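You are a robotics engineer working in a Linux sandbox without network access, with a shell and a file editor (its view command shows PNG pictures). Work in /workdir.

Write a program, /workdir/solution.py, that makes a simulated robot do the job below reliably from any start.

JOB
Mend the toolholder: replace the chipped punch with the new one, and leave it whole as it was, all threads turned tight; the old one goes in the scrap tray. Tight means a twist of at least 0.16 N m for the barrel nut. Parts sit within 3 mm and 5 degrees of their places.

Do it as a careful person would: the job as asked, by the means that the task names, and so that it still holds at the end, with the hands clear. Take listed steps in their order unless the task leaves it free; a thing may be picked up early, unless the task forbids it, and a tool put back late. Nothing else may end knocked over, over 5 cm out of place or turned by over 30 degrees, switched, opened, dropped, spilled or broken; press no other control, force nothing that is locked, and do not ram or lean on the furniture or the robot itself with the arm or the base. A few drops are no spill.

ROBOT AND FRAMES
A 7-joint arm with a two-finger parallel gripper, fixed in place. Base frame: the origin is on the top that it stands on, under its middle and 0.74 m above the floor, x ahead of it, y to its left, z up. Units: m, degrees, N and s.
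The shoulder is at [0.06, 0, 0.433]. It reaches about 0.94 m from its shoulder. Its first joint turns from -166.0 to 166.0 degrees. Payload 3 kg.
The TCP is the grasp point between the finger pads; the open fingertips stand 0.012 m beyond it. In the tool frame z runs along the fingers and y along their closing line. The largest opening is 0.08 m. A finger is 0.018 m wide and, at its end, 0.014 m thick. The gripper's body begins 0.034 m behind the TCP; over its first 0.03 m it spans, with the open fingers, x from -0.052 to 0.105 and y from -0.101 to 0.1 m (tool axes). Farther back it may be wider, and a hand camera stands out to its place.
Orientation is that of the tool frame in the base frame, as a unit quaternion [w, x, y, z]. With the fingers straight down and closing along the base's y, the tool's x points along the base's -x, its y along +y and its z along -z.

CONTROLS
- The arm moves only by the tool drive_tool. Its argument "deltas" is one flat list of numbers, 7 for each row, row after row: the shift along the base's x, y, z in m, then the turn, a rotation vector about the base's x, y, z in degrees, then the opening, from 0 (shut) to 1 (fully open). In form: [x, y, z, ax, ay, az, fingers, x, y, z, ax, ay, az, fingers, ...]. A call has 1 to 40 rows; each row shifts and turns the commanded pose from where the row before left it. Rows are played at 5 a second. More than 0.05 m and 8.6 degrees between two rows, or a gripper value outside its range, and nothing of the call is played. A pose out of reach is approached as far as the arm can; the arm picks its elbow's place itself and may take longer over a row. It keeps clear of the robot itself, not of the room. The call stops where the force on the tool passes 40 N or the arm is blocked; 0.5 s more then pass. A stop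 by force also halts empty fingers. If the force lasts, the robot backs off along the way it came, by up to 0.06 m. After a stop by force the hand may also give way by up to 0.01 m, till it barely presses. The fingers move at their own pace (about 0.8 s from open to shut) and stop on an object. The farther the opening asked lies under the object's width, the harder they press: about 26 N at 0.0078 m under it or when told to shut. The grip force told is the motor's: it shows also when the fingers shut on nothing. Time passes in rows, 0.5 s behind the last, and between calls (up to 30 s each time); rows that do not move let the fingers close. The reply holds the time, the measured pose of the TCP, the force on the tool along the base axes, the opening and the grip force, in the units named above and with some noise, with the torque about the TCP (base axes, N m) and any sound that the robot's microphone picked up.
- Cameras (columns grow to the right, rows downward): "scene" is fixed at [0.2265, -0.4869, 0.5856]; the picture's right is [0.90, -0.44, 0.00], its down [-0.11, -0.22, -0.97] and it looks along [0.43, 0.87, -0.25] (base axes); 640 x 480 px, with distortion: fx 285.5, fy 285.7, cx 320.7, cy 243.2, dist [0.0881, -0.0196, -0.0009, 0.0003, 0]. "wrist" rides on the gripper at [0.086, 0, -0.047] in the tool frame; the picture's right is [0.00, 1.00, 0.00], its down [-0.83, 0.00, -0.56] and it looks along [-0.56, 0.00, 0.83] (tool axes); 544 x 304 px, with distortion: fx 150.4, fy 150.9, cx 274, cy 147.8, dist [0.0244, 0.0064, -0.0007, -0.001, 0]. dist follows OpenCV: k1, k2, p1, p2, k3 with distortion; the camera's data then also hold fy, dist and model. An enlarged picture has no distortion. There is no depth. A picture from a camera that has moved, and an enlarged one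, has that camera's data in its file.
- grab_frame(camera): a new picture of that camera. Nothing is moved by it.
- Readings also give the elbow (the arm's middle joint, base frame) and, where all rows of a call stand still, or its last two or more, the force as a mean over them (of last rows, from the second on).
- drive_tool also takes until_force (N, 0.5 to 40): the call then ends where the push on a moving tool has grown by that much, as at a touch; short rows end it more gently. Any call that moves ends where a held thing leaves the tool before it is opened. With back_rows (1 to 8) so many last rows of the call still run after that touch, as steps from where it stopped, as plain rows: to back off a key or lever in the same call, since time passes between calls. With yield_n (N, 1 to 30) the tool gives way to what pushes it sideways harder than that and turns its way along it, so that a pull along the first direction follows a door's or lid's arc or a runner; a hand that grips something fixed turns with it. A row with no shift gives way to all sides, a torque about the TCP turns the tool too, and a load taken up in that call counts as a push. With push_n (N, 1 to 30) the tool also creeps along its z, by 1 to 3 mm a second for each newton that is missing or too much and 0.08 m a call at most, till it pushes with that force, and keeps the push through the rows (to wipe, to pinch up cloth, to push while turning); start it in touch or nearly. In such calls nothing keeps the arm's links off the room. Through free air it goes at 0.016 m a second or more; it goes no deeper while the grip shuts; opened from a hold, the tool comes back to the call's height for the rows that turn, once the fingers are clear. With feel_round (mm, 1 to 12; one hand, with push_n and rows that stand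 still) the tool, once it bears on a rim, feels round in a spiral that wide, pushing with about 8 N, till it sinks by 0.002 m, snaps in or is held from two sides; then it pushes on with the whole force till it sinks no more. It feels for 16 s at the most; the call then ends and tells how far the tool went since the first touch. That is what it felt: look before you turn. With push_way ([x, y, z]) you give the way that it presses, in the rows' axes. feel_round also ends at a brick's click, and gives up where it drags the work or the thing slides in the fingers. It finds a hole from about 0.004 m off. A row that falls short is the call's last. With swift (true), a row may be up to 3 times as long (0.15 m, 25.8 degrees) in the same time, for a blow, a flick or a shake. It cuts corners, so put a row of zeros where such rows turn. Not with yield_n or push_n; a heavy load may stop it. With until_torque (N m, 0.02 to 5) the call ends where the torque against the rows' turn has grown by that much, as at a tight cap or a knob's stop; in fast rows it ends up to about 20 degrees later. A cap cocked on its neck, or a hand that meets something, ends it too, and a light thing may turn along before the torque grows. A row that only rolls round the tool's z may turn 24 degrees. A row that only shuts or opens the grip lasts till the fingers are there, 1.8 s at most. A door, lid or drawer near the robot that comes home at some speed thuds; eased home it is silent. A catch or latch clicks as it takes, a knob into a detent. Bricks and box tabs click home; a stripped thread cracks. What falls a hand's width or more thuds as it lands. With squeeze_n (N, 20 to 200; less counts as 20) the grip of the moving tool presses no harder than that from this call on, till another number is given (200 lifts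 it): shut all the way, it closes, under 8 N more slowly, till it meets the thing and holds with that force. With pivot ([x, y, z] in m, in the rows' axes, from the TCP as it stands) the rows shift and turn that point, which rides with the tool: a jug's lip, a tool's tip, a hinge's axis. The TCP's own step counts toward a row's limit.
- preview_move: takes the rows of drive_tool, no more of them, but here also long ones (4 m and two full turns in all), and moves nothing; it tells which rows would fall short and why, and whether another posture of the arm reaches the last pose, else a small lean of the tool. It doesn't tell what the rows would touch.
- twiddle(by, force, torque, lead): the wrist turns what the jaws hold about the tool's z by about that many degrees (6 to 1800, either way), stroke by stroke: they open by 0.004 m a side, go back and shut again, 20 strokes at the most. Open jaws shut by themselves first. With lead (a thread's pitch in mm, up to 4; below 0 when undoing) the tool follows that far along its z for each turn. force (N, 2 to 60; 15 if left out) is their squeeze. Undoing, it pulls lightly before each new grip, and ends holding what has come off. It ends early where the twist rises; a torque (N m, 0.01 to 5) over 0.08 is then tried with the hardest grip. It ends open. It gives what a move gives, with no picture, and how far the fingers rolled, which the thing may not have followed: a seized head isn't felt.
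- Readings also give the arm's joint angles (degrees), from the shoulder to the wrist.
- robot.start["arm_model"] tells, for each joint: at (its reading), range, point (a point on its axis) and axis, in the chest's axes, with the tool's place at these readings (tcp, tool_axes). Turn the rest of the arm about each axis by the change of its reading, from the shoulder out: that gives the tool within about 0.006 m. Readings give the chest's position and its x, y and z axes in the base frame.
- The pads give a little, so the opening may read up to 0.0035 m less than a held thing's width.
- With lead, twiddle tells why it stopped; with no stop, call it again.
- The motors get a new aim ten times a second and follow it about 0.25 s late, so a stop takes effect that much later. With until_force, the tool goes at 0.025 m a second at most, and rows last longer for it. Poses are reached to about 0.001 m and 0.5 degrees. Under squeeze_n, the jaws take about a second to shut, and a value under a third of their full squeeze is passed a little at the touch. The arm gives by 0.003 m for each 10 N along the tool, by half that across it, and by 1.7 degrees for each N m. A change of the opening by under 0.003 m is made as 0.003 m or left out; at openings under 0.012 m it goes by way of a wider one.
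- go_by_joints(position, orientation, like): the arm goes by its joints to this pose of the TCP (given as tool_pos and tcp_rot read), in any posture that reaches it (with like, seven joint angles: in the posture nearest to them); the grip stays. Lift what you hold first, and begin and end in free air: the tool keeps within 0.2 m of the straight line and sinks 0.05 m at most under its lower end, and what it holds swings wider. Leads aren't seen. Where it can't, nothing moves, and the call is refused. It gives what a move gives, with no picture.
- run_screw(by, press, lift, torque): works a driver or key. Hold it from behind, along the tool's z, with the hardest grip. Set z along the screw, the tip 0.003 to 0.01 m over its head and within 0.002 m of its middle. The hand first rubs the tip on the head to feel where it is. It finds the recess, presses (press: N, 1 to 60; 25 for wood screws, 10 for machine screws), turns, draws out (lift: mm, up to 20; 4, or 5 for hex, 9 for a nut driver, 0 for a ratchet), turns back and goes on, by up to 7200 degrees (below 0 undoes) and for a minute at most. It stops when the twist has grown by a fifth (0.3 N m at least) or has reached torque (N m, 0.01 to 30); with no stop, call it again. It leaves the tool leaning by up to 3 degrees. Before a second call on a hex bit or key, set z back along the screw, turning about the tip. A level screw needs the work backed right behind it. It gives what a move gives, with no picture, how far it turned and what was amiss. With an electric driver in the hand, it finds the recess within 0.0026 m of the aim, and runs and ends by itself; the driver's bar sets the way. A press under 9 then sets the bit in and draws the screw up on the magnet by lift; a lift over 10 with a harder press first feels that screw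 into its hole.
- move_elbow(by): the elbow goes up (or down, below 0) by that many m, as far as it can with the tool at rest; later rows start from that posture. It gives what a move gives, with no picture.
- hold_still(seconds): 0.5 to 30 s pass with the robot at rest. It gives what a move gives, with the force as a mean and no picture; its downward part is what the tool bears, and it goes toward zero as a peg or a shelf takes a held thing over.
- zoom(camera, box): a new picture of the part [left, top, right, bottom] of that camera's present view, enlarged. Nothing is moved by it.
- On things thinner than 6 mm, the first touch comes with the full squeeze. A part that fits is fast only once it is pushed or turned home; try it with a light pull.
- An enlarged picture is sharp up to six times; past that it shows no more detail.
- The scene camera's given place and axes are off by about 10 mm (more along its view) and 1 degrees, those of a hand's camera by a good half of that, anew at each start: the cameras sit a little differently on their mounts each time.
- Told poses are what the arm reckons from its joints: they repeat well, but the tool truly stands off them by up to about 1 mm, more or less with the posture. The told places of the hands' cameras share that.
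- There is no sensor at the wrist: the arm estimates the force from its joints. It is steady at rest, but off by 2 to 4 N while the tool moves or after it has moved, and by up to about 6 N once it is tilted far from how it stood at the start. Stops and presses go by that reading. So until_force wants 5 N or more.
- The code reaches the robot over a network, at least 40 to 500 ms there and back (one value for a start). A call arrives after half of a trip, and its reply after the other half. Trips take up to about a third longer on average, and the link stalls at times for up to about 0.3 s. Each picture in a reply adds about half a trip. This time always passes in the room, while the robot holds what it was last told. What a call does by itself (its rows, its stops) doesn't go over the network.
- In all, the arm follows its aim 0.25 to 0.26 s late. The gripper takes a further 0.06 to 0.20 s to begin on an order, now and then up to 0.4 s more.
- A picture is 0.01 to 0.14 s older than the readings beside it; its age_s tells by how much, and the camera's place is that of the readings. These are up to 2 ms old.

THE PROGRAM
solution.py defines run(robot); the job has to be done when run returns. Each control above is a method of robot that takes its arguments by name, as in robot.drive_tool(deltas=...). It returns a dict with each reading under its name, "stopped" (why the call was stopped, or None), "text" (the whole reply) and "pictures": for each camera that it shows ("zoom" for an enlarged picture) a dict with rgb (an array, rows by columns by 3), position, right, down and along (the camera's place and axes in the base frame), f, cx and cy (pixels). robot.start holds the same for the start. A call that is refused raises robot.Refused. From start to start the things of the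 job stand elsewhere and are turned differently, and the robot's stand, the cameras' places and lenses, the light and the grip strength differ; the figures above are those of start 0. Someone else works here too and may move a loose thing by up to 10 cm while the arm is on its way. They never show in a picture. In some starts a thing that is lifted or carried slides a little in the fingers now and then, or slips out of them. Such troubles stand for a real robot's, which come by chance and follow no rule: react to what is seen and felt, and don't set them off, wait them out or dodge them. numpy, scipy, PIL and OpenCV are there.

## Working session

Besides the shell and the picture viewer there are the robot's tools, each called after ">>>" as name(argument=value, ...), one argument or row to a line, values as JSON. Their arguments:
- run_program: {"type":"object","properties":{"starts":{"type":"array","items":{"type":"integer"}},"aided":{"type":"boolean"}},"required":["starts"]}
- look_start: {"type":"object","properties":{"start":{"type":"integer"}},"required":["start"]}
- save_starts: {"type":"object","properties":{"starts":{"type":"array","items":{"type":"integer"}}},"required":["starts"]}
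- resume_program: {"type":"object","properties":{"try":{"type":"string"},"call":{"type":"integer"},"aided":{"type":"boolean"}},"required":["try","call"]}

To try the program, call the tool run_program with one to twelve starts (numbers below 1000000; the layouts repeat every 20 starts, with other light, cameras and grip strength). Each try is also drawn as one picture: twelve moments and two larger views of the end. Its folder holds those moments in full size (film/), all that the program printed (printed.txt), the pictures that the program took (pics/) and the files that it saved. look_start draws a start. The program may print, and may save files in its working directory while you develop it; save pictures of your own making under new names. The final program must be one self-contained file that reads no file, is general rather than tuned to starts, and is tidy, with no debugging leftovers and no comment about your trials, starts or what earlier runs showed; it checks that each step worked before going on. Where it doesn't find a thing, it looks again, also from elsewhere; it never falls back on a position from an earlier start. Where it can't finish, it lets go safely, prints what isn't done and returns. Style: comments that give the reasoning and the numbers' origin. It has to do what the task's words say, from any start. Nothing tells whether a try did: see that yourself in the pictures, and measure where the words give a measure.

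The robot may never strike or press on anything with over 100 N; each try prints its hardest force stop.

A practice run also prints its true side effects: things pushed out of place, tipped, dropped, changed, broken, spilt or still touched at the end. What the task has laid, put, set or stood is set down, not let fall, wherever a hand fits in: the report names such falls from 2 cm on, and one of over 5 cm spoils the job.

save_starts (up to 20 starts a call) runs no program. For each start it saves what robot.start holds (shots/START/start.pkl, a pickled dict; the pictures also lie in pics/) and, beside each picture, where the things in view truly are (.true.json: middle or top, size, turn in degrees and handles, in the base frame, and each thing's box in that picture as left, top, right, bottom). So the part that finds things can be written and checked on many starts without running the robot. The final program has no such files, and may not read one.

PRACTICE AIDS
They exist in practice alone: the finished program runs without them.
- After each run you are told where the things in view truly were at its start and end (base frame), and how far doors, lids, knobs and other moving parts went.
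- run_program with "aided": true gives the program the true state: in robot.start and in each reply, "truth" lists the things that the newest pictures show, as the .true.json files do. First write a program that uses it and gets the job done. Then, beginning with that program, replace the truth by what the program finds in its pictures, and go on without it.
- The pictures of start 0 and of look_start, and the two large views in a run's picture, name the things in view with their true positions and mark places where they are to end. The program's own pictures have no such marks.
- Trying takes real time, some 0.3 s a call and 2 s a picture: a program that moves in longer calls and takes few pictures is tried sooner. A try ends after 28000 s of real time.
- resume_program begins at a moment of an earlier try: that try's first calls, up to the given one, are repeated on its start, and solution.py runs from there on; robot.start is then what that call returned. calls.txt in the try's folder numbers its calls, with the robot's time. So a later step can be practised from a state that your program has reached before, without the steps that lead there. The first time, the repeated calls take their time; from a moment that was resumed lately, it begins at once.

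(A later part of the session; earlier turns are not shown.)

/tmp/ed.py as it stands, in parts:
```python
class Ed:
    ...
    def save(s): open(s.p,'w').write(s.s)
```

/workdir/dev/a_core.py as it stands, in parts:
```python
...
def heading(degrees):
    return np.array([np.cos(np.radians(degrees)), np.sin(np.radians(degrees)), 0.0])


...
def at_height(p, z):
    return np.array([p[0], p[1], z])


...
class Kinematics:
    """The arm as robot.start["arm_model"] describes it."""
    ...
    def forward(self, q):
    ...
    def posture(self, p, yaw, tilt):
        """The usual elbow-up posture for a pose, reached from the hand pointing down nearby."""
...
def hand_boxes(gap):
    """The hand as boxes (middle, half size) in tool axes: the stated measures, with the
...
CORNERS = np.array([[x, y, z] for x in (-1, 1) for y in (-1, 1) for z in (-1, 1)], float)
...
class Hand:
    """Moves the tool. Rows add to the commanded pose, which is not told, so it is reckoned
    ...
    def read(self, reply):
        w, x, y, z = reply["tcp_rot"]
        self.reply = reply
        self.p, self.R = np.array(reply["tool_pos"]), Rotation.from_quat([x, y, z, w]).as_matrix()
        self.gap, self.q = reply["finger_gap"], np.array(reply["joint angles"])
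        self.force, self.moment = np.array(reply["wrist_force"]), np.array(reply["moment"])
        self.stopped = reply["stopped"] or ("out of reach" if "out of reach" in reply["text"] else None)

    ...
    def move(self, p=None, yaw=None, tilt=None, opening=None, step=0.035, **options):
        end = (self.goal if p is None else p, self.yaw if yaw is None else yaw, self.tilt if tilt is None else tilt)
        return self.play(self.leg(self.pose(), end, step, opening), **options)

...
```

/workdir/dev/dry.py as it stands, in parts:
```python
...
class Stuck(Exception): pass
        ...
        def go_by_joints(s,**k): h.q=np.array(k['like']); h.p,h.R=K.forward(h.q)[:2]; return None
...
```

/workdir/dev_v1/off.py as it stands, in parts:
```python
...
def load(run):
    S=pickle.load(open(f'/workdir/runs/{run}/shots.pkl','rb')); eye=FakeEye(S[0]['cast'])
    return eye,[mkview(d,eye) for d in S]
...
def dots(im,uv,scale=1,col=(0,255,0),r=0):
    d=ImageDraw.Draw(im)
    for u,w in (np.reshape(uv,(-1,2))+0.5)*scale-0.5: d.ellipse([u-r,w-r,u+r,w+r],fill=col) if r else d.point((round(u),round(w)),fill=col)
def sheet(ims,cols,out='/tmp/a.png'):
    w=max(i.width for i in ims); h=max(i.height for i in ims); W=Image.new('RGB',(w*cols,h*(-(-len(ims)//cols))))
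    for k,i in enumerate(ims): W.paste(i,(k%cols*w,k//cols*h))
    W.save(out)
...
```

View /tmp/a.png

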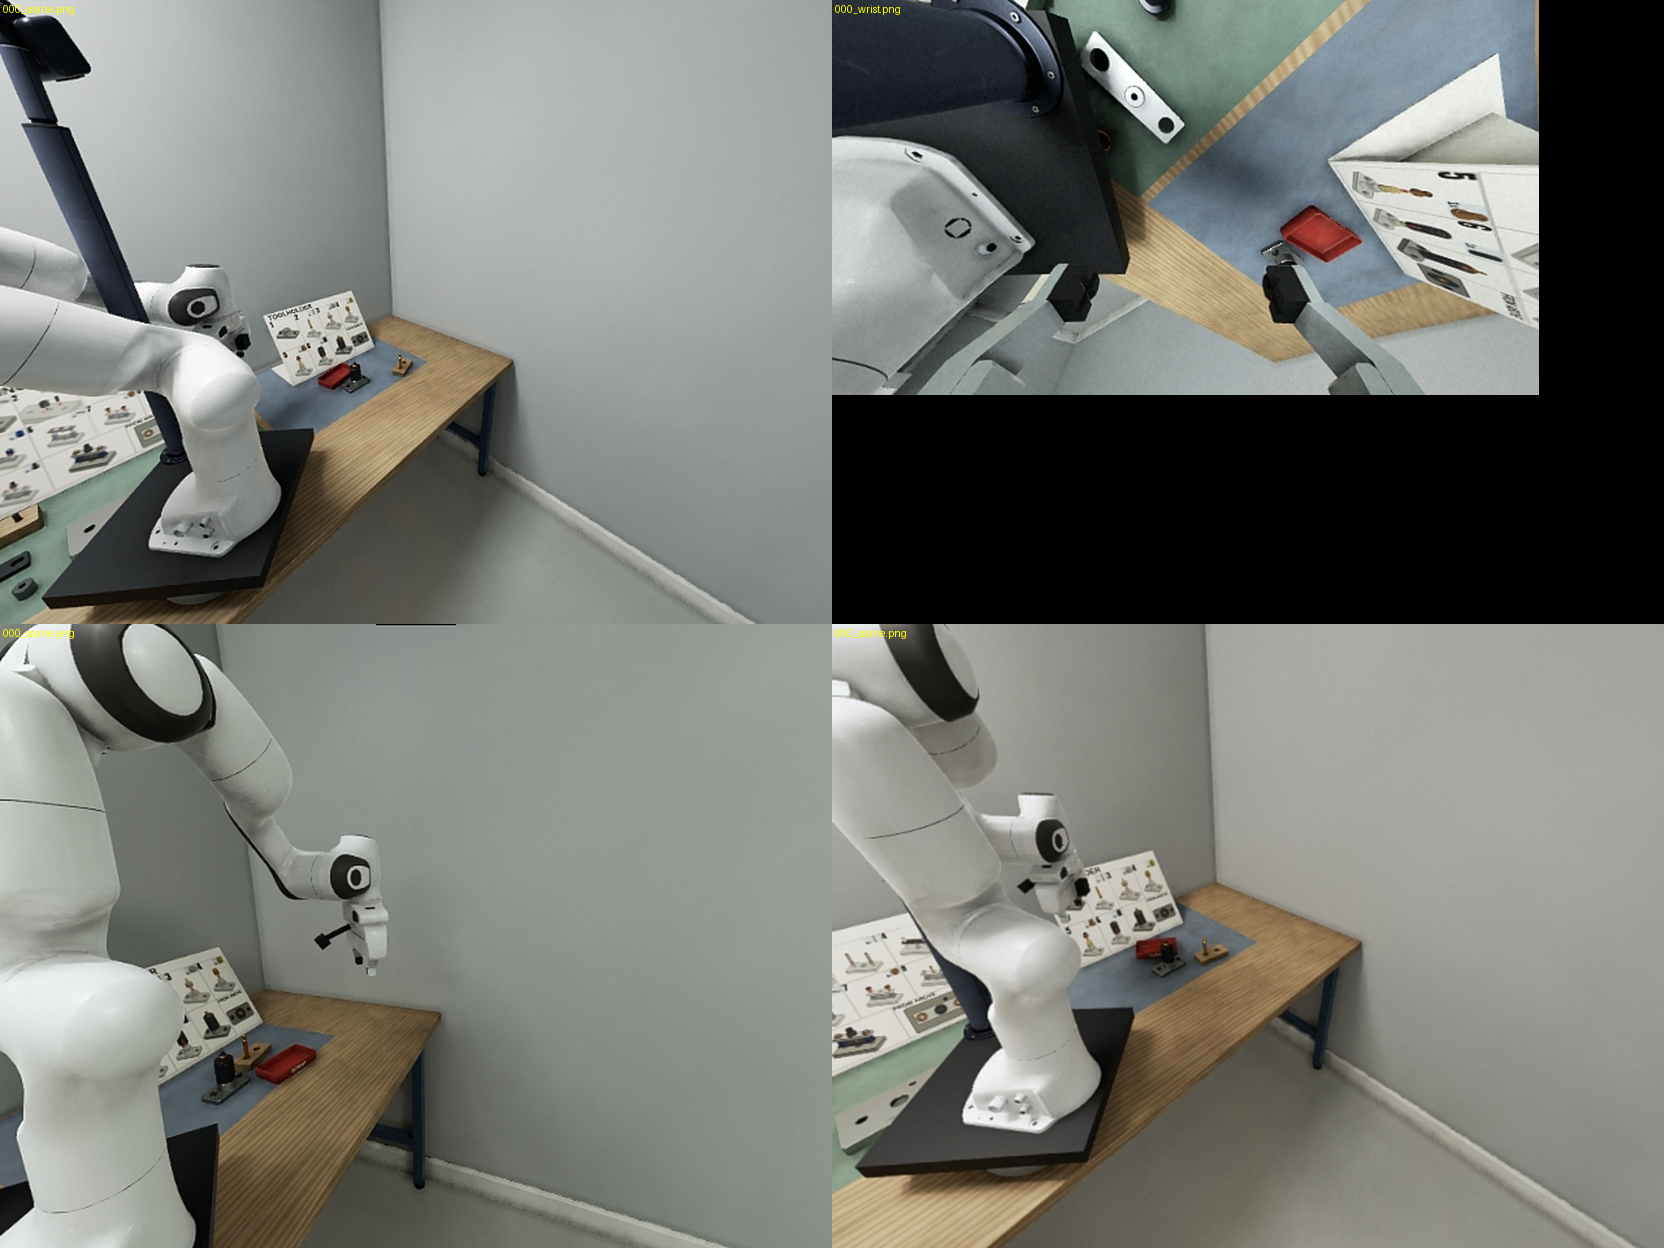

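```bash
cd /workdir && cat > /tmp/m.py <<'EOF'
import pickle,numpy as np,cv2
from PIL import Image, ImageDraw
np.set_printoptions(precision=3,suppress=True,linewidth=200)
def pic(n,c): return pickle.load(open(f'/workdir/shots/{n}/start.pkl','rb'))['pictures'][c]
def ray(P,u,v):
    K=np.array([[P['f'],0,P['cx']],[0,P.get('fy',P['f']),P['cy']],[0,0,1]]); x,y=cv2.undistortPoints(np.array([[[u,v]]],float),K,np.array(P['dist']))[0,0]
    return np.array(P['position']),x*np.array(P['right'])+y*np.array(P['down'])+np.array(P['along'])
def onz(P,u,v,z): c,d=ray(P,u,v); return c+d*(z-c[2])/d[2]
P=pic(112,'scene'); print(P['position'])
for z in (.1,.11): print(onz(P,173/1.3,457/1.3,z),onz(pic(7,'scene'),(978-832)/1.3,(1031-624)/1.3,z),onz(pic(112,'wrist'),(1010-832)/1.3,60/1.3,z))
print('plate corners',[onz(P,u/1.3,v/1.3,.1) for u,v in ((313,429),(262,578),(45,598))])
for u,v in ((22,125),(70,125),(8,30),(90,68),(35,15),(112,310),(140,300)):
    c,d=ray(P,u/1.3,v/1.3); print(u,v,c+d*(0.13-c[1])/d[1])
ims=[Image.fromarray(pic(n,'scene')['rgb']) for n in (114,127,138,154,2,14)]
W=Image.new('RGB',(640*3,480*2))
for k,i in enumerate(ims): W.paste(i,(k%3*640,k//3*480))
W.save('/tmp/a.png')
for n in (114,127,138,154,2,14): print(n,pic(n,'scene')['position'])
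EOF
python3 /tmp/m.py
```

```text
[ 0.401 -0.486  0.743]
[-0.178  0.145  0.1  ] [-0.189  0.159  0.1  ] [-0.166  0.168  0.1  ]
[-0.169  0.135  0.11 ] [-0.179  0.149  0.11 ] [-0.166  0.175  0.11 ]
plate corners [array([0.144, 0.21 , 0.1  ]), array([ 0.149, -0.137,  0.1  ]), array([-0.193, -0.134,  0.1  ])]
22 125 [-0.171  0.13   0.811]
70 125 [-0.104  0.13   0.813]
8 30 [-0.136  0.13   0.926]
90 68 [-0.046  0.13   0.886]
35 15 [-0.093  0.13   0.943]
112 310 [-0.163  0.13   0.505]
140 300 [-0.107  0.13   0.525]
114 [0.393 0.499 0.736]
127 [ 0.4   -0.485  0.588]
138 [0.211 0.645 0.566]
154 [0.215 0.645 0.736]
2 [ 0.408 -0.637  0.748]
14 [0.216 0.646 0.735]
```

View /tmp/a.png

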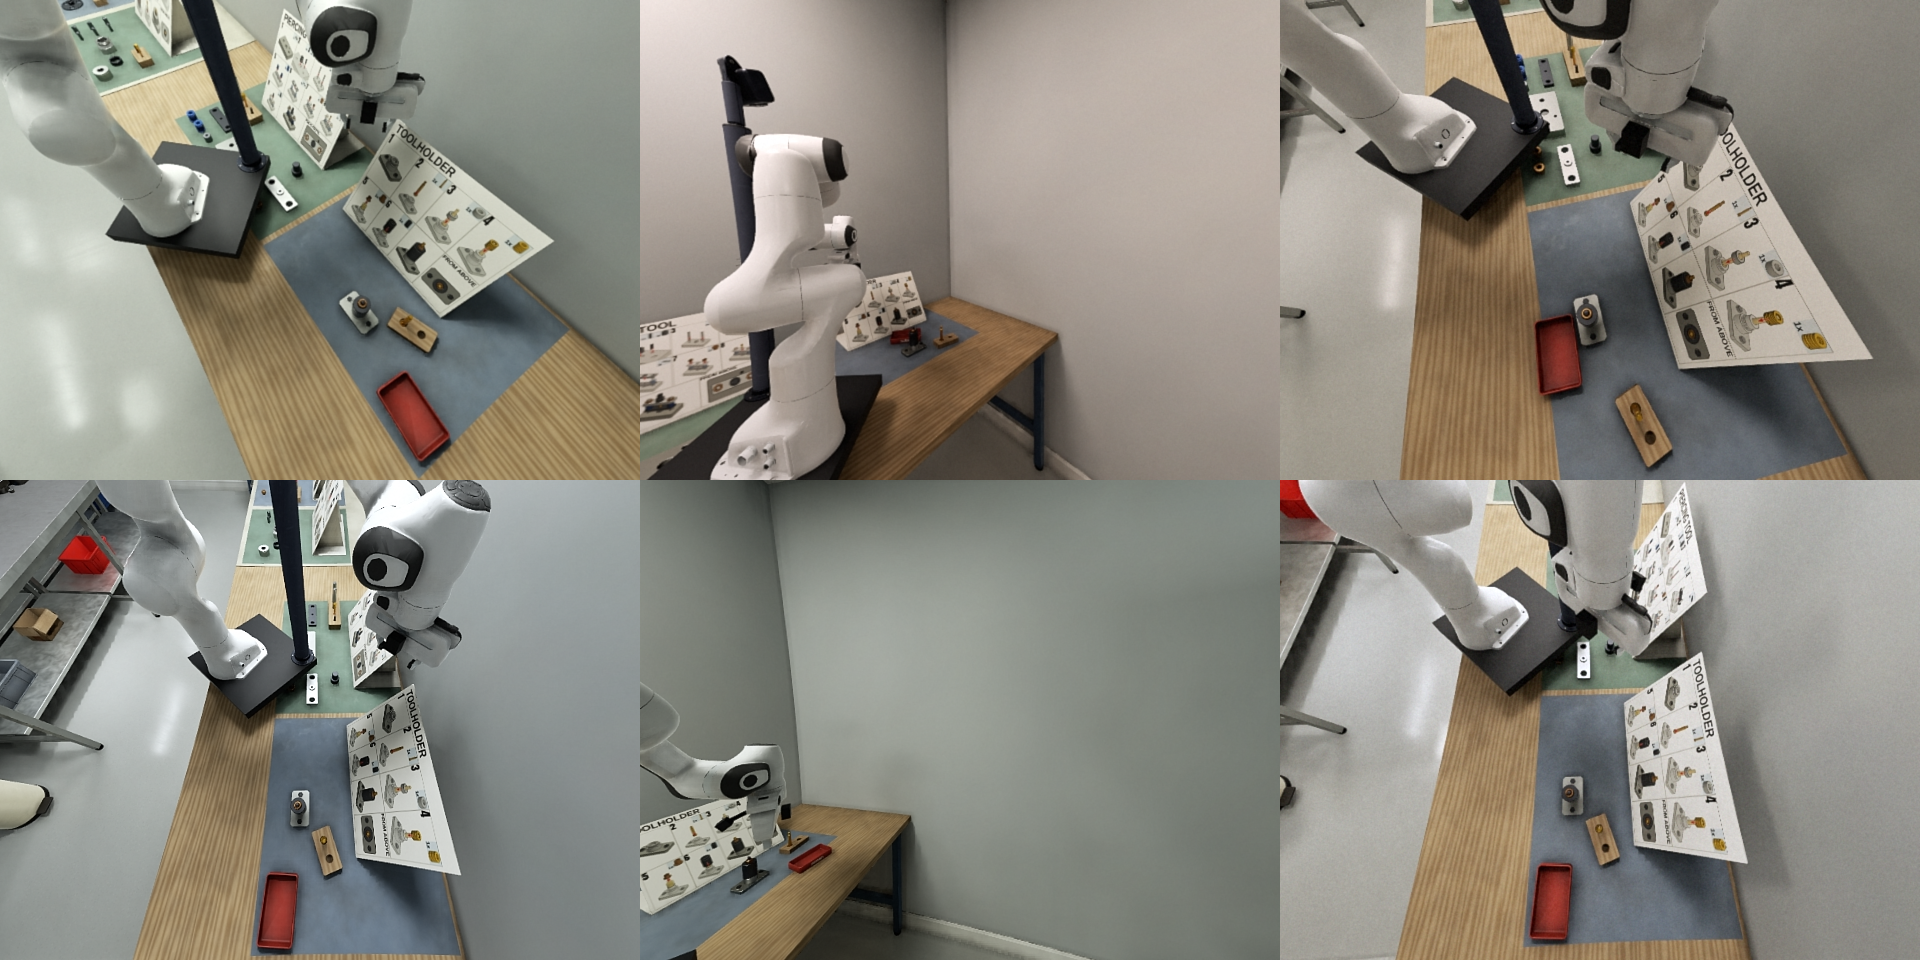

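```bash
cd /workdir && cat > /tmp/m2.py <<'EOF'
exec(open('/workdir/dev/off.py').read())
s=pickle.load(open('/workdir/shots/112/start.pkl','rb')); K=Kinematics(s); q=np.array(s['joint angles']); p,R,J,A=K.forward(q); print(J); print(s['arm_model'])
def proj(P,X):
    C=np.column_stack([P[k] for k in('right','down','along')]); d=(np.atleast_2d(X)-P['position'])@C
    Km=np.array([[P['f'],0,P['cx']],[0,P['fy'],P['cy']],[0,0,1]]); return cv2.projectPoints(d,np.zeros(3),np.zeros(3),Km,np.array(P['dist']))[0][:,0]
ims=[]
for n in (112,127,114,154):
    s=pickle.load(open(f'/workdir/shots/{n}/start.pkl','rb')); P=s['pictures']['scene']; im=Image.fromarray(P['rgb']); J=Kinematics(s).forward(np.array(s['joint angles']))[2]
    if n in (112,127): dots(im,proj(P,np.vstack([np.linspace(J[i],J[i+1],8) for i in range(1,6)])),1,(255,0,0),2)
    dots(im,proj(P,np.linspace([-.16,.16,.1],[-.16,.16,.95],18)),1,(0,255,0),2); ims.append(im)
sheet(ims,2)
EOF
python3 /tmp/m2.py
```

```text
[[ 0.06    0.      0.433 ]
 [ 0.06    0.      0.433 ]
 [-0.1078 -0.169   0.6407]
 [-0.1572 -0.1042  0.6536]
 [-0.1143  0.2418  0.4727]
 [-0.1143  0.2418  0.4727]
 [-0.0854  0.3251  0.3658]]
{'at': [45.19, -48.88, 78.14, 158.39, 62.44, 56.31, 70.79], 'range': [[-164.0, 164.0], [-99.0, 99.0], [-164.0, 164.0], [6.0, 174.0], [-164.0, 164.0], [-33.0, 179.0], [-209.0, 119.0]], 'point': [[0.06, 0.0, 0.0], [0.06, 0.0, 0.0], [-0.1078, -0.1689, 0.2078], [-0.1572, -0.1041, 0.2206], [-0.1144, 0.2418, 0.0396], [-0.1144, 0.2418, 0.0396], [-0.0856, 0.325, -0.0674]], 'axis': [[0.0, 0.0, 1.0], [-0.7094, 0.7048, 0.0], [-0.531, -0.5344, 0.6576], [-0.5994, -0.3117, -0.7373], [0.2731, 0.7862, -0.5544], [-0.9444, 0.3288, 0.0011], [-0.0009, 0.0007, -1.0]], 'slides': [False, False, False, False, False, False, False], 'tcp': [-0.0857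, 0.3251, -0.1674], 'tool_axes': [[-1.0, -0.0003, 0.0009], [-0.0003, 1.0, 0.0007], [-0.0009, 0.0007, -1.0]]}
```

View /tmp/a.png

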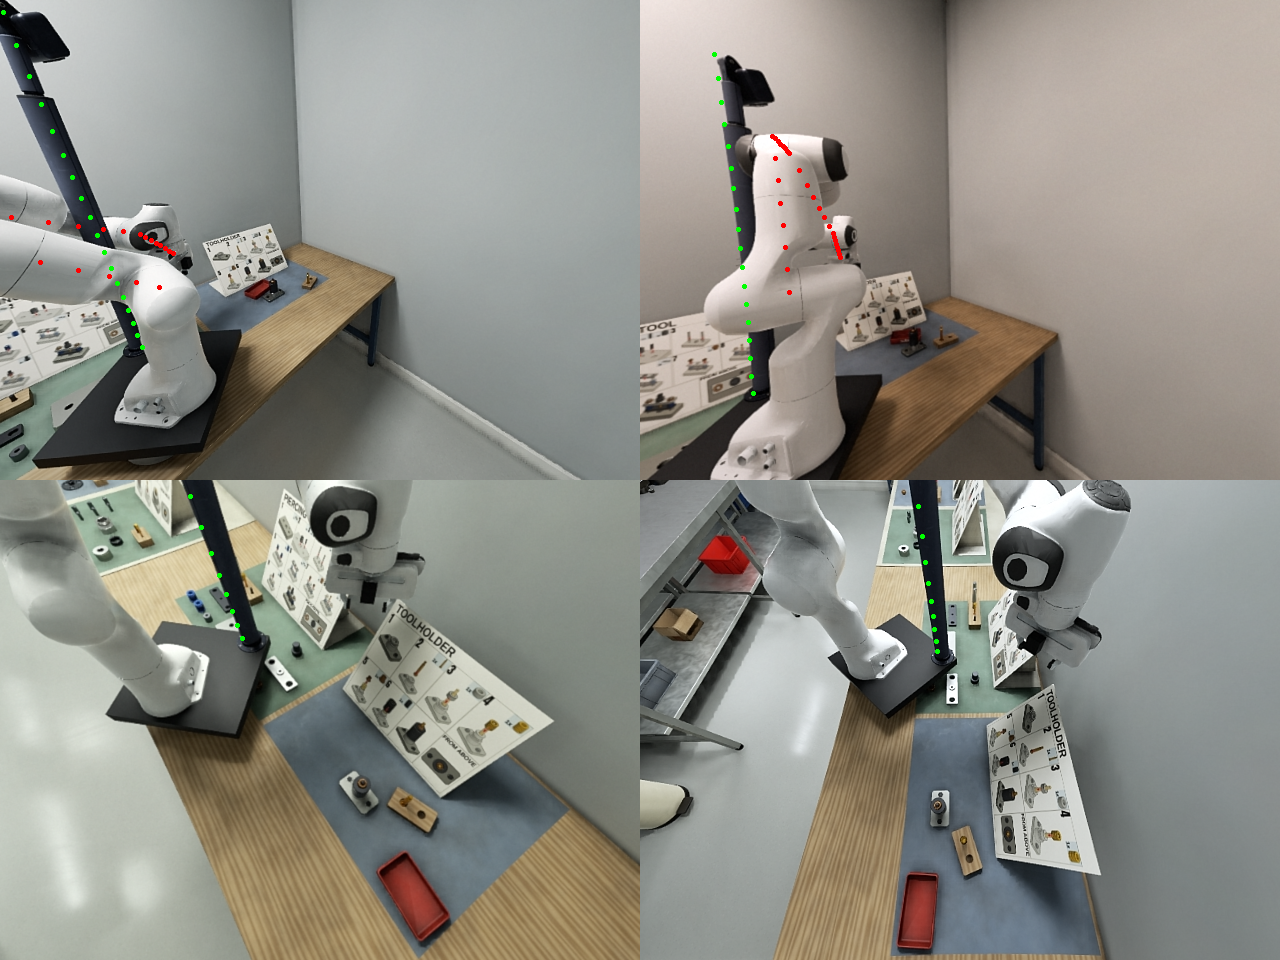

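```bash
cd /workdir; cat > /tmp/x.py <<'EOF'

np.set_printoptions(precision=2, suppress=True, linewidth=200, legacy='1.25')
def note(*a): pass
def run(robot):
    h=Hand(robot); K=h.kinematics
    def gbj(q,like=True):
        p,R=K.forward(np.array(q,float))[:2]; x,y,z,w=Rotation.from_matrix(R).as_quat().tolist()
        try: h.read(robot.go_by_joints(position=p.tolist(),orientation=[w,x,y,z],**(dict(like=[float(v) for v in q]) if like else {}))); return 'ok %.1f'%h.reply['clock']
        except robot.Refused as e: return 'REF '+str(e)[:40]
    easy=K.posture(at_height(K.shoulder+0.5*heading(70),0.42),70+45,0)[0]
    print(h.q,easy)
    r=gbj(easy); print('direct',r,h.q)
    if r[:2]=='ok': return
    up=h.q*[1,0,1,0,1,0,1]+[0,0,0,30,0,60,0]
    for q in np.linspace(h.q,up,5)[1:]: print(q,K.forward(q)[0],gbj(q),h.q,h.stopped)
    r=gbj(easy); print('direct',r,h.q)
    if r[:2]=='ok': return
    up2=easy*[1,0,1,0,1,0,1]+[0,0,0,30,0,60,0]
    print(gbj(up2),h.q)
    for q in np.linspace(h.q,easy,4)[1:]: print(q,K.forward(q)[0],gbj(q),h.q,h.stopped)
EOF
cat dev/a_core.py /tmp/x.py > solution.py
```

```text
(no output)
```

>>> run_program(
  starts=[112],
  aided=true,
)

```text
start 112: the program ran to its end; ended at 15 s after 10 calls; force stops 3, the hardest at 67 N; side effects: none; picture: runs/031_start112/film.png
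truly, at the start (base frame, m): new punch middle [0.398, 0.629, 0.05], turned 68.0 degrees; barrel nut middle [0.219, 0.552, 0.06], turned 45.0 degrees; unit scrap top [0.136, 0.602, 0.004], turned -123.0 degrees; punch plate middle [-0.127, 0.255, 0.011], turned 45.0 degrees; screw shank middle [-0.226, 0.29, 0.024], turned 45.0 degrees; guide bush middle [-0.067, 0.194, 0.012], turned 45.0 degrees; die shoe middle [-0.255, 0.078, 0.013], turned 45.0 degrees; leaflet middle [-0.469, 0.292, 0.133], turned 45.0 degrees; scrap tray middle [0.136, 0.602, 0.014], turned -123.0 degrees
truly, at the end (base frame, m): new punch middle [0.398, 0.629, 0.05], turned 68.0 degrees; stripper nose middle [0.219, 0.552, 0.088], turned 45.0 degrees; barrel nut middle [0.219, 0.552, 0.06], turned 45.0 degrees; chipped punch middle [0.219, 0.552, 0.071], turned 45.0 degrees; unit scrap top [0.136, 0.602, 0.004], turned -123.0 degrees; scrap tray middle [0.136, 0.602, 0.014], turned -123.0 degrees
[ 45.2 -48.9  78.1 158.4  62.4  56.3  70.8] [ 63.69  -7.38   6.14 128.79   0.93  58.56 -45.7 ]
direct REF it found no way there; nothing moved [ 45.2 -48.9  78.1 158.4  62.4  56.3  70.8]
[ 45.2  -36.67  78.1  126.3   62.4   57.22  70.8 ] [-0.34  0.4   0.43] ok 1.8 [ 45.6 -35.9  78.1 126.4  61.4  56.5  71.5] None
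[ 45.2  -24.45  78.1   94.2   62.4   58.15  70.8 ] [-0.48  0.39  0.71] ok 3.2 [ 47.9 -30.5  76.1 112.4  63.7  55.4  71.2] the force on the tool passed its limit at 67 N (the readings are from after the stop); the commanded pose is now the measured one
[ 45.2  -12.23  78.1   62.1   62.4   59.08  70.8 ] [-0.44  0.32  1.02] ok 4.2 [ 48.2 -30.   76.  112.2  64.2  55.4  71.1] the force on the tool passed its limit at 41 N (the readings are from after the stop); the commanded pose is now the measured one
[45.2  0.  78.1 30.  62.4 60.  70.8] [-0.23  0.22  1.25] ok 5.3 [ 48.4 -30.   75.7 111.9  64.3  55.2  71.4] the force on the tool passed its limit at 40 N (the readings are from after the stop); the commanded pose is now the measured one
direct REF it found no way there; nothing moved [ 48.4 -30.   75.7 111.9  64.3  55.2  71.4]
ok 10.0 [ 61.7  -0.7   7.7  31.3   1.6  59.4 -45.9]
[ 62.36  -2.93   7.18  63.8    1.38  59.12 -45.83] [0.26 0.55 0.98] ok 11.8 [ 59.7  -3.1   9.6  64.    1.8  59.  -46.1] None
[ 63.03  -5.16   6.66  96.29   1.16  58.84 -45.77] [0.27 0.58 0.69] ok 13.5 [ 57.7  -5.5  11.8  96.6   1.6  58.5 -46.1] None
[ 63.69  -7.38   6.14 128.79   0.93  58.56 -45.7 ] [0.23 0.47 0.42] ok 15.2 [ 62.9  -7.7   7.  129.3   0.9  58.  -45.9] None
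```

```bash
cd /workdir && python3 - <<'EOF'
s=open('/tmp/x.py').read()
i=s.index("    r=gbj(easy); print('direct'")
s=s[:i]+'''    up2=easy*[1,0,1,0,1,0,1]+[0,0,0,30,0,60,0]
    print(K.forward(up2)[0])
    for z in (0,0.42,0.55,0.7):
        if z: print('rise',h.move(at_height(h.goal,z)),h.p,h.q,h.stopped)
        r=gbj(up2); print('up',r,h.q,h.stopped)
        if r[:2]=='ok': break
    print('easy',gbj(easy),h.q,h.stopped)
'''
open('/tmp/x.py','w').write(s)
EOF
cat dev/a_core.py /tmp/x.py > solution.py
```

```text
(no output)
```

>>> run_program(
  starts=[112],
  aided=true,
)

```text
start 112: the program ran to its end; ended at 6 s after 8 calls; force stops 0; side effects: none; picture: runs/032_start112/film.png
truly, at the start (base frame, m): new punch middle [0.398, 0.629, 0.05], turned 68.0 degrees; barrel nut middle [0.219, 0.552, 0.06], turned 45.0 degrees; unit scrap top [0.136, 0.602, 0.004], turned -123.0 degrees; punch plate middle [-0.127, 0.255, 0.011], turned 45.0 degrees; screw shank middle [-0.226, 0.29, 0.024], turned 45.0 degrees; guide bush middle [-0.067, 0.194, 0.012], turned 45.0 degrees; die shoe middle [-0.255, 0.078, 0.013], turned 45.0 degrees; leaflet middle [-0.469, 0.292, 0.133], turned 45.0 degrees; scrap tray middle [0.136, 0.602, 0.014], turned -123.0 degrees
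truly, at the end (base frame, m): new punch middle [0.398, 0.629, 0.05], turned 68.0 degrees; barrel nut middle [0.219, 0.552, 0.06], turned 45.0 degrees; unit scrap top [0.136, 0.602, 0.004], turned -123.0 degrees
[ 45.2 -48.9  78.1 158.4  62.4  56.3  70.8] [ 63.69  -7.38   6.14 128.79   0.93  58.56 -45.7 ]
[0.2  0.39 1.21]
up REF it found no way there; nothing moved [ 45.2 -48.9  78.1 158.4  62.4  56.3  70.8] None
rise True [-0.09  0.33  0.42] [ 52.  -58.6  52.9 149.4  43.9  79.2  76.3] None
up REF it found no way there; nothing moved [ 52.  -58.6  52.9 149.4  43.9  79.2  76.3] None
rise True [-0.09  0.33  0.55] [ 46.1 -59.3  42.8 132.7  36.1  96.6  76.3] None
up REF it found no way there; nothing moved [ 46.1 -59.3  42.8 132.7  36.1  96.6  76.3] None
rise False [-0.09  0.33  0.63] [ 40.2 -56.5  39.4 118.8  33.7 107.2  75.8] out of reach
up REF it found no way there; nothing moved [ 40.2 -56.5  39.4 118.8  33.7 107.2  75.8] out of reach
easy REF it found no way there; nothing moved [ 40.2 -56.5  39.4 118.8  33.7 107.2  75.8] out of reach
```

```bash
cd /workdir && cat > /tmp/m3.py <<'EOF'
exec(open('/workdir/dev/off.py').read())
s=pickle.load(open('/workdir/shots/112/start.pkl','rb')); K=Kinematics(s); q0=np.array(s['joint angles'])
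easy=np.array([63.69,-7.38,6.14,128.79,0.93,58.56,-45.7]); up2=easy*[1,0,1,0,1,0,1]+[0,0,0,30,0,60,0]
mast=np.vstack([np.linspace([-.16,.165,.1],[-.16,.165,.93],40),[[-.08,.15,.9]]])
def path(a,b):
    W=[];M=[];Z=[]
    for q in np.linspace(a,b,25):
        p,R,J,A=K.forward(q); m,h=hand_boxes(.08); H=p+((m[:,None]+h[:,None]*CORNERS).reshape(-1,3))@R.T
        W.append(max((H@heading(135)).max(),(J@heading(135)).max()+.07)); F=np.vstack([np.linspace(J[3],J[4],12),np.linspace(J[4],p,6)])
        M.append(np.linalg.norm(F[:,None]-mast,axis=2).min()); Z.append(H[:,2].min())
    return 'wall %.2f zmin %.2f mast %s'%(max(W),min(Z),np.round(M[::2],2))
hit=np.array([47.9,-30.5,76.1,112.4,63.7,55.4,71.2]); print('hit',path(hit,hit)[:10]); print('ok path',path(hit,up2)); print('refused',path(q0,up2))
for q1,q2,q4,q6 in ((0,0,100,10),(0,0,60,10),(15,0,60,10),(0,0,60,56),(25,0,60,20),(0,-15,60,10),(0,0,30,10)):
    a=q0.copy(); a[0]+=q1; a[1]+=q2; a[3]=q4; a[5]=q6; print(q1,q2,q4,q6,K.forward(a)[0],path(q0,a)); print('      ',path(a,up2))
print(path(up2,easy))
EOF
python3 /tmp/m3.py
```

```text
hit wall 0.66 
ok path wall 0.66 zmin 0.53 mast [0.06 0.04 0.02 0.03 0.05 0.03 0.04 0.08 0.11 0.13 0.15 0.17 0.19]
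refused wall 0.58 zmin 0.25 mast [0.04 0.01 0.01 0.01 0.03 0.06 0.06 0.05 0.08 0.12 0.15 0.17 0.19]
0 0 100 10 [-0.4968  0.3911  0.7817] wall 0.66 zmin 0.25 mast [0.04 0.02 0.01 0.02 0.04 0.06 0.08 0.09 0.11 0.12 0.14 0.15 0.17]
       wall 0.65 zmin 0.68 mast [0.17 0.15 0.12 0.09 0.06 0.05 0.06 0.07 0.1  0.12 0.15 0.17 0.19]
0 0 60 10 [-0.6202  0.0682  1.0182] wall 0.68 zmin 0.25 mast [0.04 0.01 0.03 0.06 0.09 0.12 0.14 0.16 0.19 0.21 0.23 0.25 0.26]
       wall 0.52 zmin 0.87 mast [0.26 0.24 0.22 0.2  0.17 0.16 0.14 0.13 0.13 0.14 0.15 0.17 0.19]
15 0 60 10 [-0.6147 -0.1101  1.0182] wall 0.65 zmin 0.25 mast [0.04 0.01 0.04 0.08 0.11 0.14 0.17 0.21 0.23 0.26 0.29 0.31 0.32]
       wall 0.39 zmin 0.87 mast [0.32 0.3  0.28 0.25 0.22 0.19 0.16 0.14 0.13 0.13 0.15 0.17 0.19]
0 0 60 56 [-0.6754  0.0766  0.8516] wall 0.68 zmin 0.25 mast [0.04 0.01 0.03 0.06 0.09 0.12 0.14 0.16 0.19 0.21 0.23 0.25 0.26]
       wall 0.56 zmin 0.78 mast [0.26 0.24 0.22 0.2  0.17 0.16 0.14 0.13 0.13 0.14 0.15 0.17 0.19]
25 0 60 20 [-0.6082 -0.2286  0.9866] wall 0.64 zmin 0.25 mast [0.04 0.01 0.05 0.09 0.12 0.16 0.2  0.23 0.27 0.3  0.32 0.34 0.36]
       wall 0.33 zmin 0.86 mast [0.36 0.34 0.31 0.28 0.24 0.2  0.17 0.15 0.13 0.13 0.15 0.17 0.19]
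0 -15 60 10 [-0.7166 -0.0288  0.8868] wall 0.68 zmin 0.25 mast [0.04 0.01 0.04 0.07 0.1  0.14 0.17 0.2  0.23 0.26 0.28 0.3  0.31]
       wall 0.52 zmin 0.75 mast [0.31 0.3  0.29 0.27 0.25 0.22 0.19 0.17 0.15 0.14 0.15 0.17 0.19]
0 0 30 10 [-0.5614 -0.233   1.0975] wall 0.68 zmin 0.25 mast [0.04 0.01 0.05 0.09 0.12 0.15 0.18 0.21 0.24 0.26 0.27 0.27 0.27]
       wall 0.29 zmin 0.88 mast [0.27 0.26 0.25 0.25 0.24 0.21 0.18 0.17 0.15 0.15 0.16 0.17 0.19]
wall 0.28 zmin 0.41 mast [0.19 0.19 0.19 0.2  0.2  0.21 0.22 0.22 0.23 0.23 0.23 0.23 0.23]
```

>>> save_starts(
  starts=[200,201,202,203,204,205,206,207,208,209,211,212,213,214,215,216,217,218,219,220],
)

```text
shots/200: start.pkl, pics/000_scene.true.json, pics/000_wrist.true.json
shots/201: start.pkl, pics/000_scene.true.json, pics/000_wrist.true.json
shots/202: start.pkl, pics/000_scene.true.json, pics/000_wrist.true.json
shots/203: start.pkl, pics/000_scene.true.json, pics/000_wrist.true.json
shots/204: start.pkl, pics/000_scene.true.json, pics/000_wrist.true.json
shots/205: start.pkl, pics/000_scene.true.json, pics/000_wrist.true.json
shots/206: start.pkl, pics/000_scene.true.json, pics/000_wrist.true.json
shots/207: start.pkl, pics/000_scene.true.json, pics/000_wrist.true.json
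shots/208: start.pkl, pics/000_scene.true.json, pics/000_wrist.true.json
shots/209: start.pkl, pics/000_scene.true.json, pics/000_wrist.true.json
shots/211: start.pkl, pics/000_scene.true.json, pics/000_wrist.true.json
shots/212: start.pkl, pics/000_scene.true.json, pics/000_wrist.true.json
shots/213: start.pkl, pics/000_scene.true.json, pics/000_wrist.true.json
shots/214: start.pkl, pics/000_scene.true.json, pics/000_wrist.true.json
shots/215: start.pkl, pics/000_scene.true.json, pics/000_wrist.true.json
shots/216: start.pkl, pics/000_scene.true.json, pics/000_wrist.true.json
shots/217: start.pkl, pics/000_scene.true.json, pics/000_wrist.true.json
shots/218: start.pkl, pics/000_scene.true.json, pics/000_wrist.true.json
shots/219: start.pkl, pics/000_scene.true.json, pics/000_wrist.true.json
shots/220: start.pkl, pics/000_scene.true.json, pics/000_wrist.true.json
```

>>> save_starts(
  starts=[221,222,223,224,225,226,227,228,229,230,231,232,233,234,235,236,237,238,239,240],
)

```text
shots/221: start.pkl, pics/000_scene.true.json, pics/000_wrist.true.json
shots/222: start.pkl, pics/000_scene.true.json, pics/000_wrist.true.json
shots/223: start.pkl, pics/000_scene.true.json, pics/000_wrist.true.json
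shots/224: start.pkl, pics/000_scene.true.json, pics/000_wrist.true.json
shots/225: start.pkl, pics/000_scene.true.json, pics/000_wrist.true.json
shots/226: start.pkl, pics/000_scene.true.json, pics/000_wrist.true.json
shots/227: start.pkl, pics/000_scene.true.json, pics/000_wrist.true.json
shots/228: start.pkl, pics/000_scene.true.json, pics/000_wrist.true.json
shots/229: start.pkl, pics/000_scene.true.json, pics/000_wrist.true.json
shots/230: start.pkl, pics/000_scene.true.json, pics/000_wrist.true.json
shots/231: start.pkl, pics/000_scene.true.json, pics/000_wrist.true.json
shots/232: start.pkl, pics/000_scene.true.json, pics/000_wrist.true.json
shots/233: start.pkl, pics/000_scene.true.json, pics/000_wrist.true.json
shots/234: start.pkl, pics/000_scene.true.json, pics/000_wrist.true.json
shots/235: start.pkl, pics/000_scene.true.json, pics/000_wrist.true.json
shots/236: start.pkl, pics/000_scene.true.json, pics/000_wrist.true.json
shots/237: start.pkl, pics/000_scene.true.json, pics/000_wrist.true.json
shots/238: start.pkl, pics/000_scene.true.json, pics/000_wrist.true.json
shots/239: start.pkl, pics/000_scene.true.json, pics/000_wrist.true.json
shots/240: start.pkl, pics/000_scene.true.json, pics/000_wrist.true.json
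```

>>> save_starts(
  starts=[241,242,243,244,245,246,247,248,249,250,251,252,253,254,255,256,257,258,259,260],
)

```text
shots/241: start.pkl, pics/000_scene.true.json, pics/000_wrist.true.json
shots/242: start.pkl, pics/000_scene.true.json, pics/000_wrist.true.json
shots/243: start.pkl, pics/000_scene.true.json, pics/000_wrist.true.json
shots/244: start.pkl, pics/000_scene.true.json, pics/000_wrist.true.json
shots/245: start.pkl, pics/000_scene.true.json, pics/000_wrist.true.json
shots/246: start.pkl, pics/000_scene.true.json, pics/000_wrist.true.json
shots/247: start.pkl, pics/000_scene.true.json, pics/000_wrist.true.json
shots/248: start.pkl, pics/000_scene.true.json, pics/000_wrist.true.json
shots/249: start.pkl, pics/000_scene.true.json, pics/000_wrist.true.json
shots/250: start.pkl, pics/000_scene.true.json, pics/000_wrist.true.json
shots/251: start.pkl, pics/000_scene.true.json, pics/000_wrist.true.json
shots/252: start.pkl, pics/000_scene.true.json, pics/000_wrist.true.json
shots/253: start.pkl, pics/000_scene.true.json, pics/000_wrist.true.json
shots/254: start.pkl, pics/000_scene.true.json, pics/000_wrist.true.json
shots/255: start.pkl, pics/000_scene.true.json, pics/000_wrist.true.json
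shots/256: start.pkl, pics/000_scene.true.json, pics/000_wrist.true.json
shots/257: start.pkl, pics/000_scene.true.json, pics/000_wrist.true.json
shots/258: start.pkl, pics/000_scene.true.json, pics/000_wrist.true.json
shots/259: start.pkl, pics/000_scene.true.json, pics/000_wrist.true.json
shots/260: start.pkl, pics/000_scene.true.json, pics/000_wrist.true.json
```

```bash
cd /workdir && python3 - <<'EOF'
import pickle,numpy as np,glob
np.set_printoptions(precision=2,suppress=True,linewidth=200)
A=[]
for f in glob.glob('/workdir/shots/*/start.pkl'):
    n=int(f.split('/')[-2]); s=pickle.load(open(f,'rb')); p=np.array(s['tool_pos']); az=np.degrees(np.arctan2(p[1],p[0]-.06)); r=np.hypot(p[0]-.06,p[1]); A.append((az,r,n,p,np.array(s['joint angles']),np.array(s['elbow'])))
A.sort(key=lambda a:a[0]); print(len(A))
for a in A[:3]+A[-17:]: print('%.0f %.2f'%a[:2],*a[2:])
print([(round(a[0]),a[2]) for a in A if a[2]%20==10])
EOF
cat >> /tmp/m3.py <<'EOF'
print()
for d4,d1 in ((-20,50),(-25,50),(-25,70),(-30,40)):
    a=q0+[0,0,0,d4,0,0,0]; b=a+[d1,0,0,0,0,0,0]; print(d4,d1,K.forward(a)[0],K.forward(b)[0]); print('   ',path(q0,a)); print('   ',path(a,b)); print('   ',path(b,up2))
EOF
python3 /tmp/m3.py | tail -16
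```

```text
100
7 0.43 230 [0.48 0.05 0.34] [  4.4 -13.1   2.2 148.4   0.7  44.7   6. ] [0.07 0.   0.76]
25 0.46 250 [0.47 0.19 0.35] [ 21.7  -9.4   3.  142.2   0.7  47.3  24.3] [0.09 0.02 0.76]
26 0.51 237 [0.52 0.22 0.25] [ 24.8   9.5   0.8 136.4  -0.3  34.1  25.8] [0.18 0.06 0.73]
103 0.52 220 [-0.06  0.51  0.34] [103.5   1.6  -0.4 130.5   0.1  47.9 103. ] [0.04 0.09 0.75]
104 0.57 138 [-0.08  0.55  0.27] [128.8  17.7 -25.1 123.4  11.4  41.   96. ] [-0.02  0.15  0.71]
105 0.42 14 [-0.05  0.41  0.32] [ 57.  -17.6  49.2 148.7  19.   44.7  91. ] [-0.02 -0.    0.75]
106 0.55 127 [-0.1   0.53  0.31] [126.8  10.1 -20.6 125.4   5.   45.2 103. ] [0.   0.12 0.73]
107 0.42 231 [-0.06  0.41  0.36] [ 79.4 -17.3  27.4 147.3  10.5  48.6  98.7] [ 0.02 -0.02  0.76]
108 0.42 239 [-0.07  0.4   0.33] [ 71.5 -14.8  36.9 148.8  12.8  43.8  98.2] [ 0.01 -0.    0.76]
109 0.48 215 [-0.1   0.46  0.31] [103.6  -0.5   5.3 139.3   0.1  41.2 108.9] [0.03 0.07 0.75]
114 0.36 112 [-0.09  0.33  0.27] [ 45.2 -48.9  78.1 158.4  62.4  56.3  70.8] [-0.16 -0.1   0.65]
114 0.49 248 [-0.14  0.44  0.26] [128.8   5.5 -14.3 139.9   2.4  34.8 112.6] [0.01 0.1  0.74]
115 0.54 227 [-0.17  0.49  0.34] [126.6   5.  -12.  126.1   1.4  49.1 113.7] [0.01 0.1  0.74]
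115 0.55 114 [-0.18  0.5   0.27] [133.   15.2 -17.6 126.4   7.2  39.2 110.4] [-0.03  0.13  0.72]
116 0.51 247 [-0.16  0.46  0.26] [130.9   9.2 -15.1 135.7   4.1  35.5 112.6] [-0.01  0.11  0.73]
118 0.56 154 [-0.2   0.5   0.33] [129.1   9.9 -11.8 122.    2.7  48.4 115.7] [-0.01  0.12  0.73]
121 0.42 224 [-0.15  0.36  0.29] [  23.3   59.3   96.7  145.6  -66.5   68.6 -193.7] [0.27 0.18 0.6 ]
121 0.47 219 [-0.18  0.4   0.32] [  30.9   56.8   96.1  136.1  -61.9   70.6 -196.1] [0.24 0.2  0.61]
121 0.59 216 [-0.25  0.5   0.25] [  6.1 -54.4 106.9 114.2  60.9  62.9  84.4] [-0.22  0.05  0.6 ]
122 0.59 240 [-0.25  0.5   0.29] [  7.9 -50.5 104.5 114.1  56.1  64.2  86.9] [-0.2   0.04  0.62]
[(7, 230), (25, 250), (36, 10)]
-20 50 [-0.2433  0.3949  0.3647] [-0.4374  0.0215  0.3647]
    wall 0.54 zmin 0.25 mast [0.04 0.03 0.02 0.02 0.01 0.01 0.01 0.01 0.02 0.03 0.03 0.04 0.05]
    wall 0.55 zmin 0.34 mast [0.05 0.06 0.08 0.09 0.11 0.13 0.15 0.17 0.19 0.21 0.23 0.25 0.27]
    wall 0.53 zmin 0.34 mast [0.27 0.25 0.23 0.19 0.15 0.09 0.03 0.04 0.05 0.09 0.13 0.16 0.19]
-25 50 [-0.2831  0.4024  0.3939] [-0.4688 -0.0042  0.3939]
    wall 0.57 zmin 0.25 mast [0.04 0.03 0.02 0.01 0.01 0.01 0.02 0.02 0.03 0.04 0.05 0.06 0.06]
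    wall 0.57 zmin 0.37 mast [0.06 0.08 0.1  0.11 0.13 0.15 0.17 0.19 0.21 0.23 0.25 0.27 0.29]
    wall 0.53 zmin 0.37 mast [0.29 0.27 0.24 0.2  0.15 0.1  0.04 0.05 0.06 0.09 0.13 0.16 0.19]
-25 70 [-0.2831  0.4024  0.3939] [-0.4355 -0.1848  0.3939]
    wall 0.57 zmin 0.25 mast [0.04 0.03 0.02 0.01 0.01 0.01 0.02 0.02 0.03 0.04 0.05 0.06 0.06]
    wall 0.57 zmin 0.37 mast [0.06 0.08 0.11 0.13 0.16 0.19 0.22 0.24 0.27 0.3  0.33 0.35 0.38]
    wall 0.49 zmin 0.37 mast [0.38 0.35 0.32 0.27 0.22 0.16 0.09 0.06 0.06 0.09 0.12 0.16 0.19]
-30 40 [-0.3225  0.4058  0.4245] [-0.4938  0.065   0.4245]
    wall 0.60 zmin 0.25 mast [0.04 0.03 0.02 0.01 0.01 0.02 0.03 0.04 0.05 0.06 0.06 0.07 0.08]
    wall 0.60 zmin 0.39 mast [0.08 0.09 0.11 0.12 0.14 0.15 0.17 0.18 0.2  0.21 0.23 0.25 0.26]
    wall 0.54 zmin 0.39 mast [0.26 0.24 0.21 0.18 0.13 0.08 0.03 0.05 0.07 0.1  0.13 0.16 0.19]
```

```bash
cd /workdir && python3 - <<'EOF'
s=open('/tmp/m3.py').read(); s=s[:s.index('hit=np')]+'''
for n in (112,216,240):
  q0=np.array(pickle.load(open(f'/workdir/shots/{n}/start.pkl','rb'))['joint angles']); print(n,path(q0,q0)[:20])
  for q4,d1 in ((135,60),(130,45)):
    a=q0*[1,1,1,0,1,1,1]+[d1,0,0,q4,0,0,0]; b=a*[1,0,1,0,1,0,1]+[0,0,0,15,0,60,0]; c=easy*[1,0,1,0,1,0,1]+[0,0,0,15,0,60,0]
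    print(' ',q4,d1,K.forward(a)[0],K.forward(b)[0]); print('   ',path(q0,a)); print('   ',path(a,b)); print('   ',path(b,c))
for n in (224,219):
  q0=np.array(pickle.load(open(f'/workdir/shots/{n}/start.pkl','rb'))['joint angles']); print(n,path(q0,easy))
'''
exec(s)
EOF
```

```text
112 wall 0.39 zmin 0.25 
  135 60 [-0.452  -0.0859  0.3844] [-0.142  -0.1318  1.2987]
    wall 0.48 zmin 0.25 mast [0.04 0.02 0.02 0.04 0.07 0.1  0.13 0.16 0.2  0.23 0.26 0.3  0.33]
    wall 0.35 zmin 0.36 mast [0.33 0.35 0.37 0.37 0.36 0.35 0.33 0.31 0.28 0.25 0.22 0.19 0.16]
    wall 0.26 zmin 1.13 mast [0.16 0.15 0.14 0.13 0.12 0.12 0.12 0.12 0.13 0.14 0.15 0.17 0.18]
  130 45 [-0.4881  0.0249  0.4146] [-0.1692 -0.075   1.2987]
    wall 0.51 zmin 0.25 mast [0.04 0.02 0.01 0.03 0.06 0.08 0.11 0.14 0.17 0.19 0.22 0.25 0.28]
    wall 0.45 zmin 0.39 mast [0.28 0.3  0.31 0.32 0.31 0.3  0.29 0.27 0.24 0.21 0.19 0.16 0.14]
    wall 0.26 zmin 1.13 mast [0.14 0.13 0.12 0.12 0.12 0.12 0.12 0.13 0.14 0.15 0.16 0.17 0.18]
216 wall 0.63 zmin 0.24 
  135 60 [-0.3696  0.0851  0.1803] [-0.1651 -0.0915  1.2979]
    wall 0.63 zmin 0.16 mast [0.07 0.08 0.1  0.11 0.13 0.14 0.16 0.17 0.19 0.2  0.22 0.22 0.22]
    wall 0.47 zmin 0.16 mast [0.22 0.29 0.31 0.32 0.31 0.3  0.29 0.27 0.26 0.24 0.2  0.17 0.15]
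    wall 0.26 zmin 1.13 mast [0.15 0.14 0.13 0.12 0.12 0.12 0.12 0.13 0.13 0.14 0.16 0.17 0.18]
  130 45 [-0.3788  0.1853  0.194 ] [-0.1811 -0.0301  1.2979]
    wall 0.63 zmin 0.17 mast [0.07 0.08 0.09 0.1  0.11 0.12 0.13 0.14 0.16 0.17 0.18 0.19 0.2 ]
    wall 0.59 zmin 0.17 mast [0.2  0.23 0.25 0.25 0.25 0.24 0.23 0.22 0.2  0.18 0.16 0.14 0.13]
    wall 0.26 zmin 1.13 mast [0.13 0.12 0.12 0.12 0.12 0.12 0.12 0.13 0.14 0.15 0.16 0.17 0.18]
240 wall 0.63 zmin 0.27 
  135 60 [-0.3714  0.0748  0.2018] [-0.1745 -0.082   1.2954]
    wall 0.63 zmin 0.18 mast [0.06 0.08 0.09 0.11 0.12 0.14 0.15 0.17 0.18 0.2  0.22 0.23 0.23]
    wall 0.47 zmin 0.18 mast [0.23 0.28 0.3  0.31 0.3  0.29 0.28 0.27 0.25 0.23 0.2  0.17 0.15]
    wall 0.26 zmin 1.13 mast [0.15 0.14 0.13 0.12 0.12 0.12 0.12 0.13 0.13 0.15 0.16 0.17 0.18]
  130 45 [-0.3822  0.1769  0.2181] [-0.1877 -0.0185  1.2954]
    wall 0.63 zmin 0.20 mast [0.06 0.07 0.08 0.09 0.11 0.12 0.13 0.14 0.15 0.16 0.18 0.19 0.2 ]
    wall 0.58 zmin 0.20 mast [0.2  0.23 0.24 0.25 0.24 0.23 0.22 0.21 0.19 0.18 0.15 0.13 0.13]
    wall 0.26 zmin 1.13 mast [0.13 0.12 0.12 0.12 0.12 0.12 0.12 0.13 0.14 0.15 0.16 0.17 0.18]
224 wall 0.47 zmin 0.14 mast [0.19 0.19 0.19 0.2  0.23 0.26 0.28 0.28 0.26 0.25 0.24 0.23 0.23]
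219 wall 0.51 zmin 0.17 mast [0.22 0.23 0.23 0.24 0.25 0.27 0.27 0.27 0.26 0.24 0.23 0.23 0.23]
```

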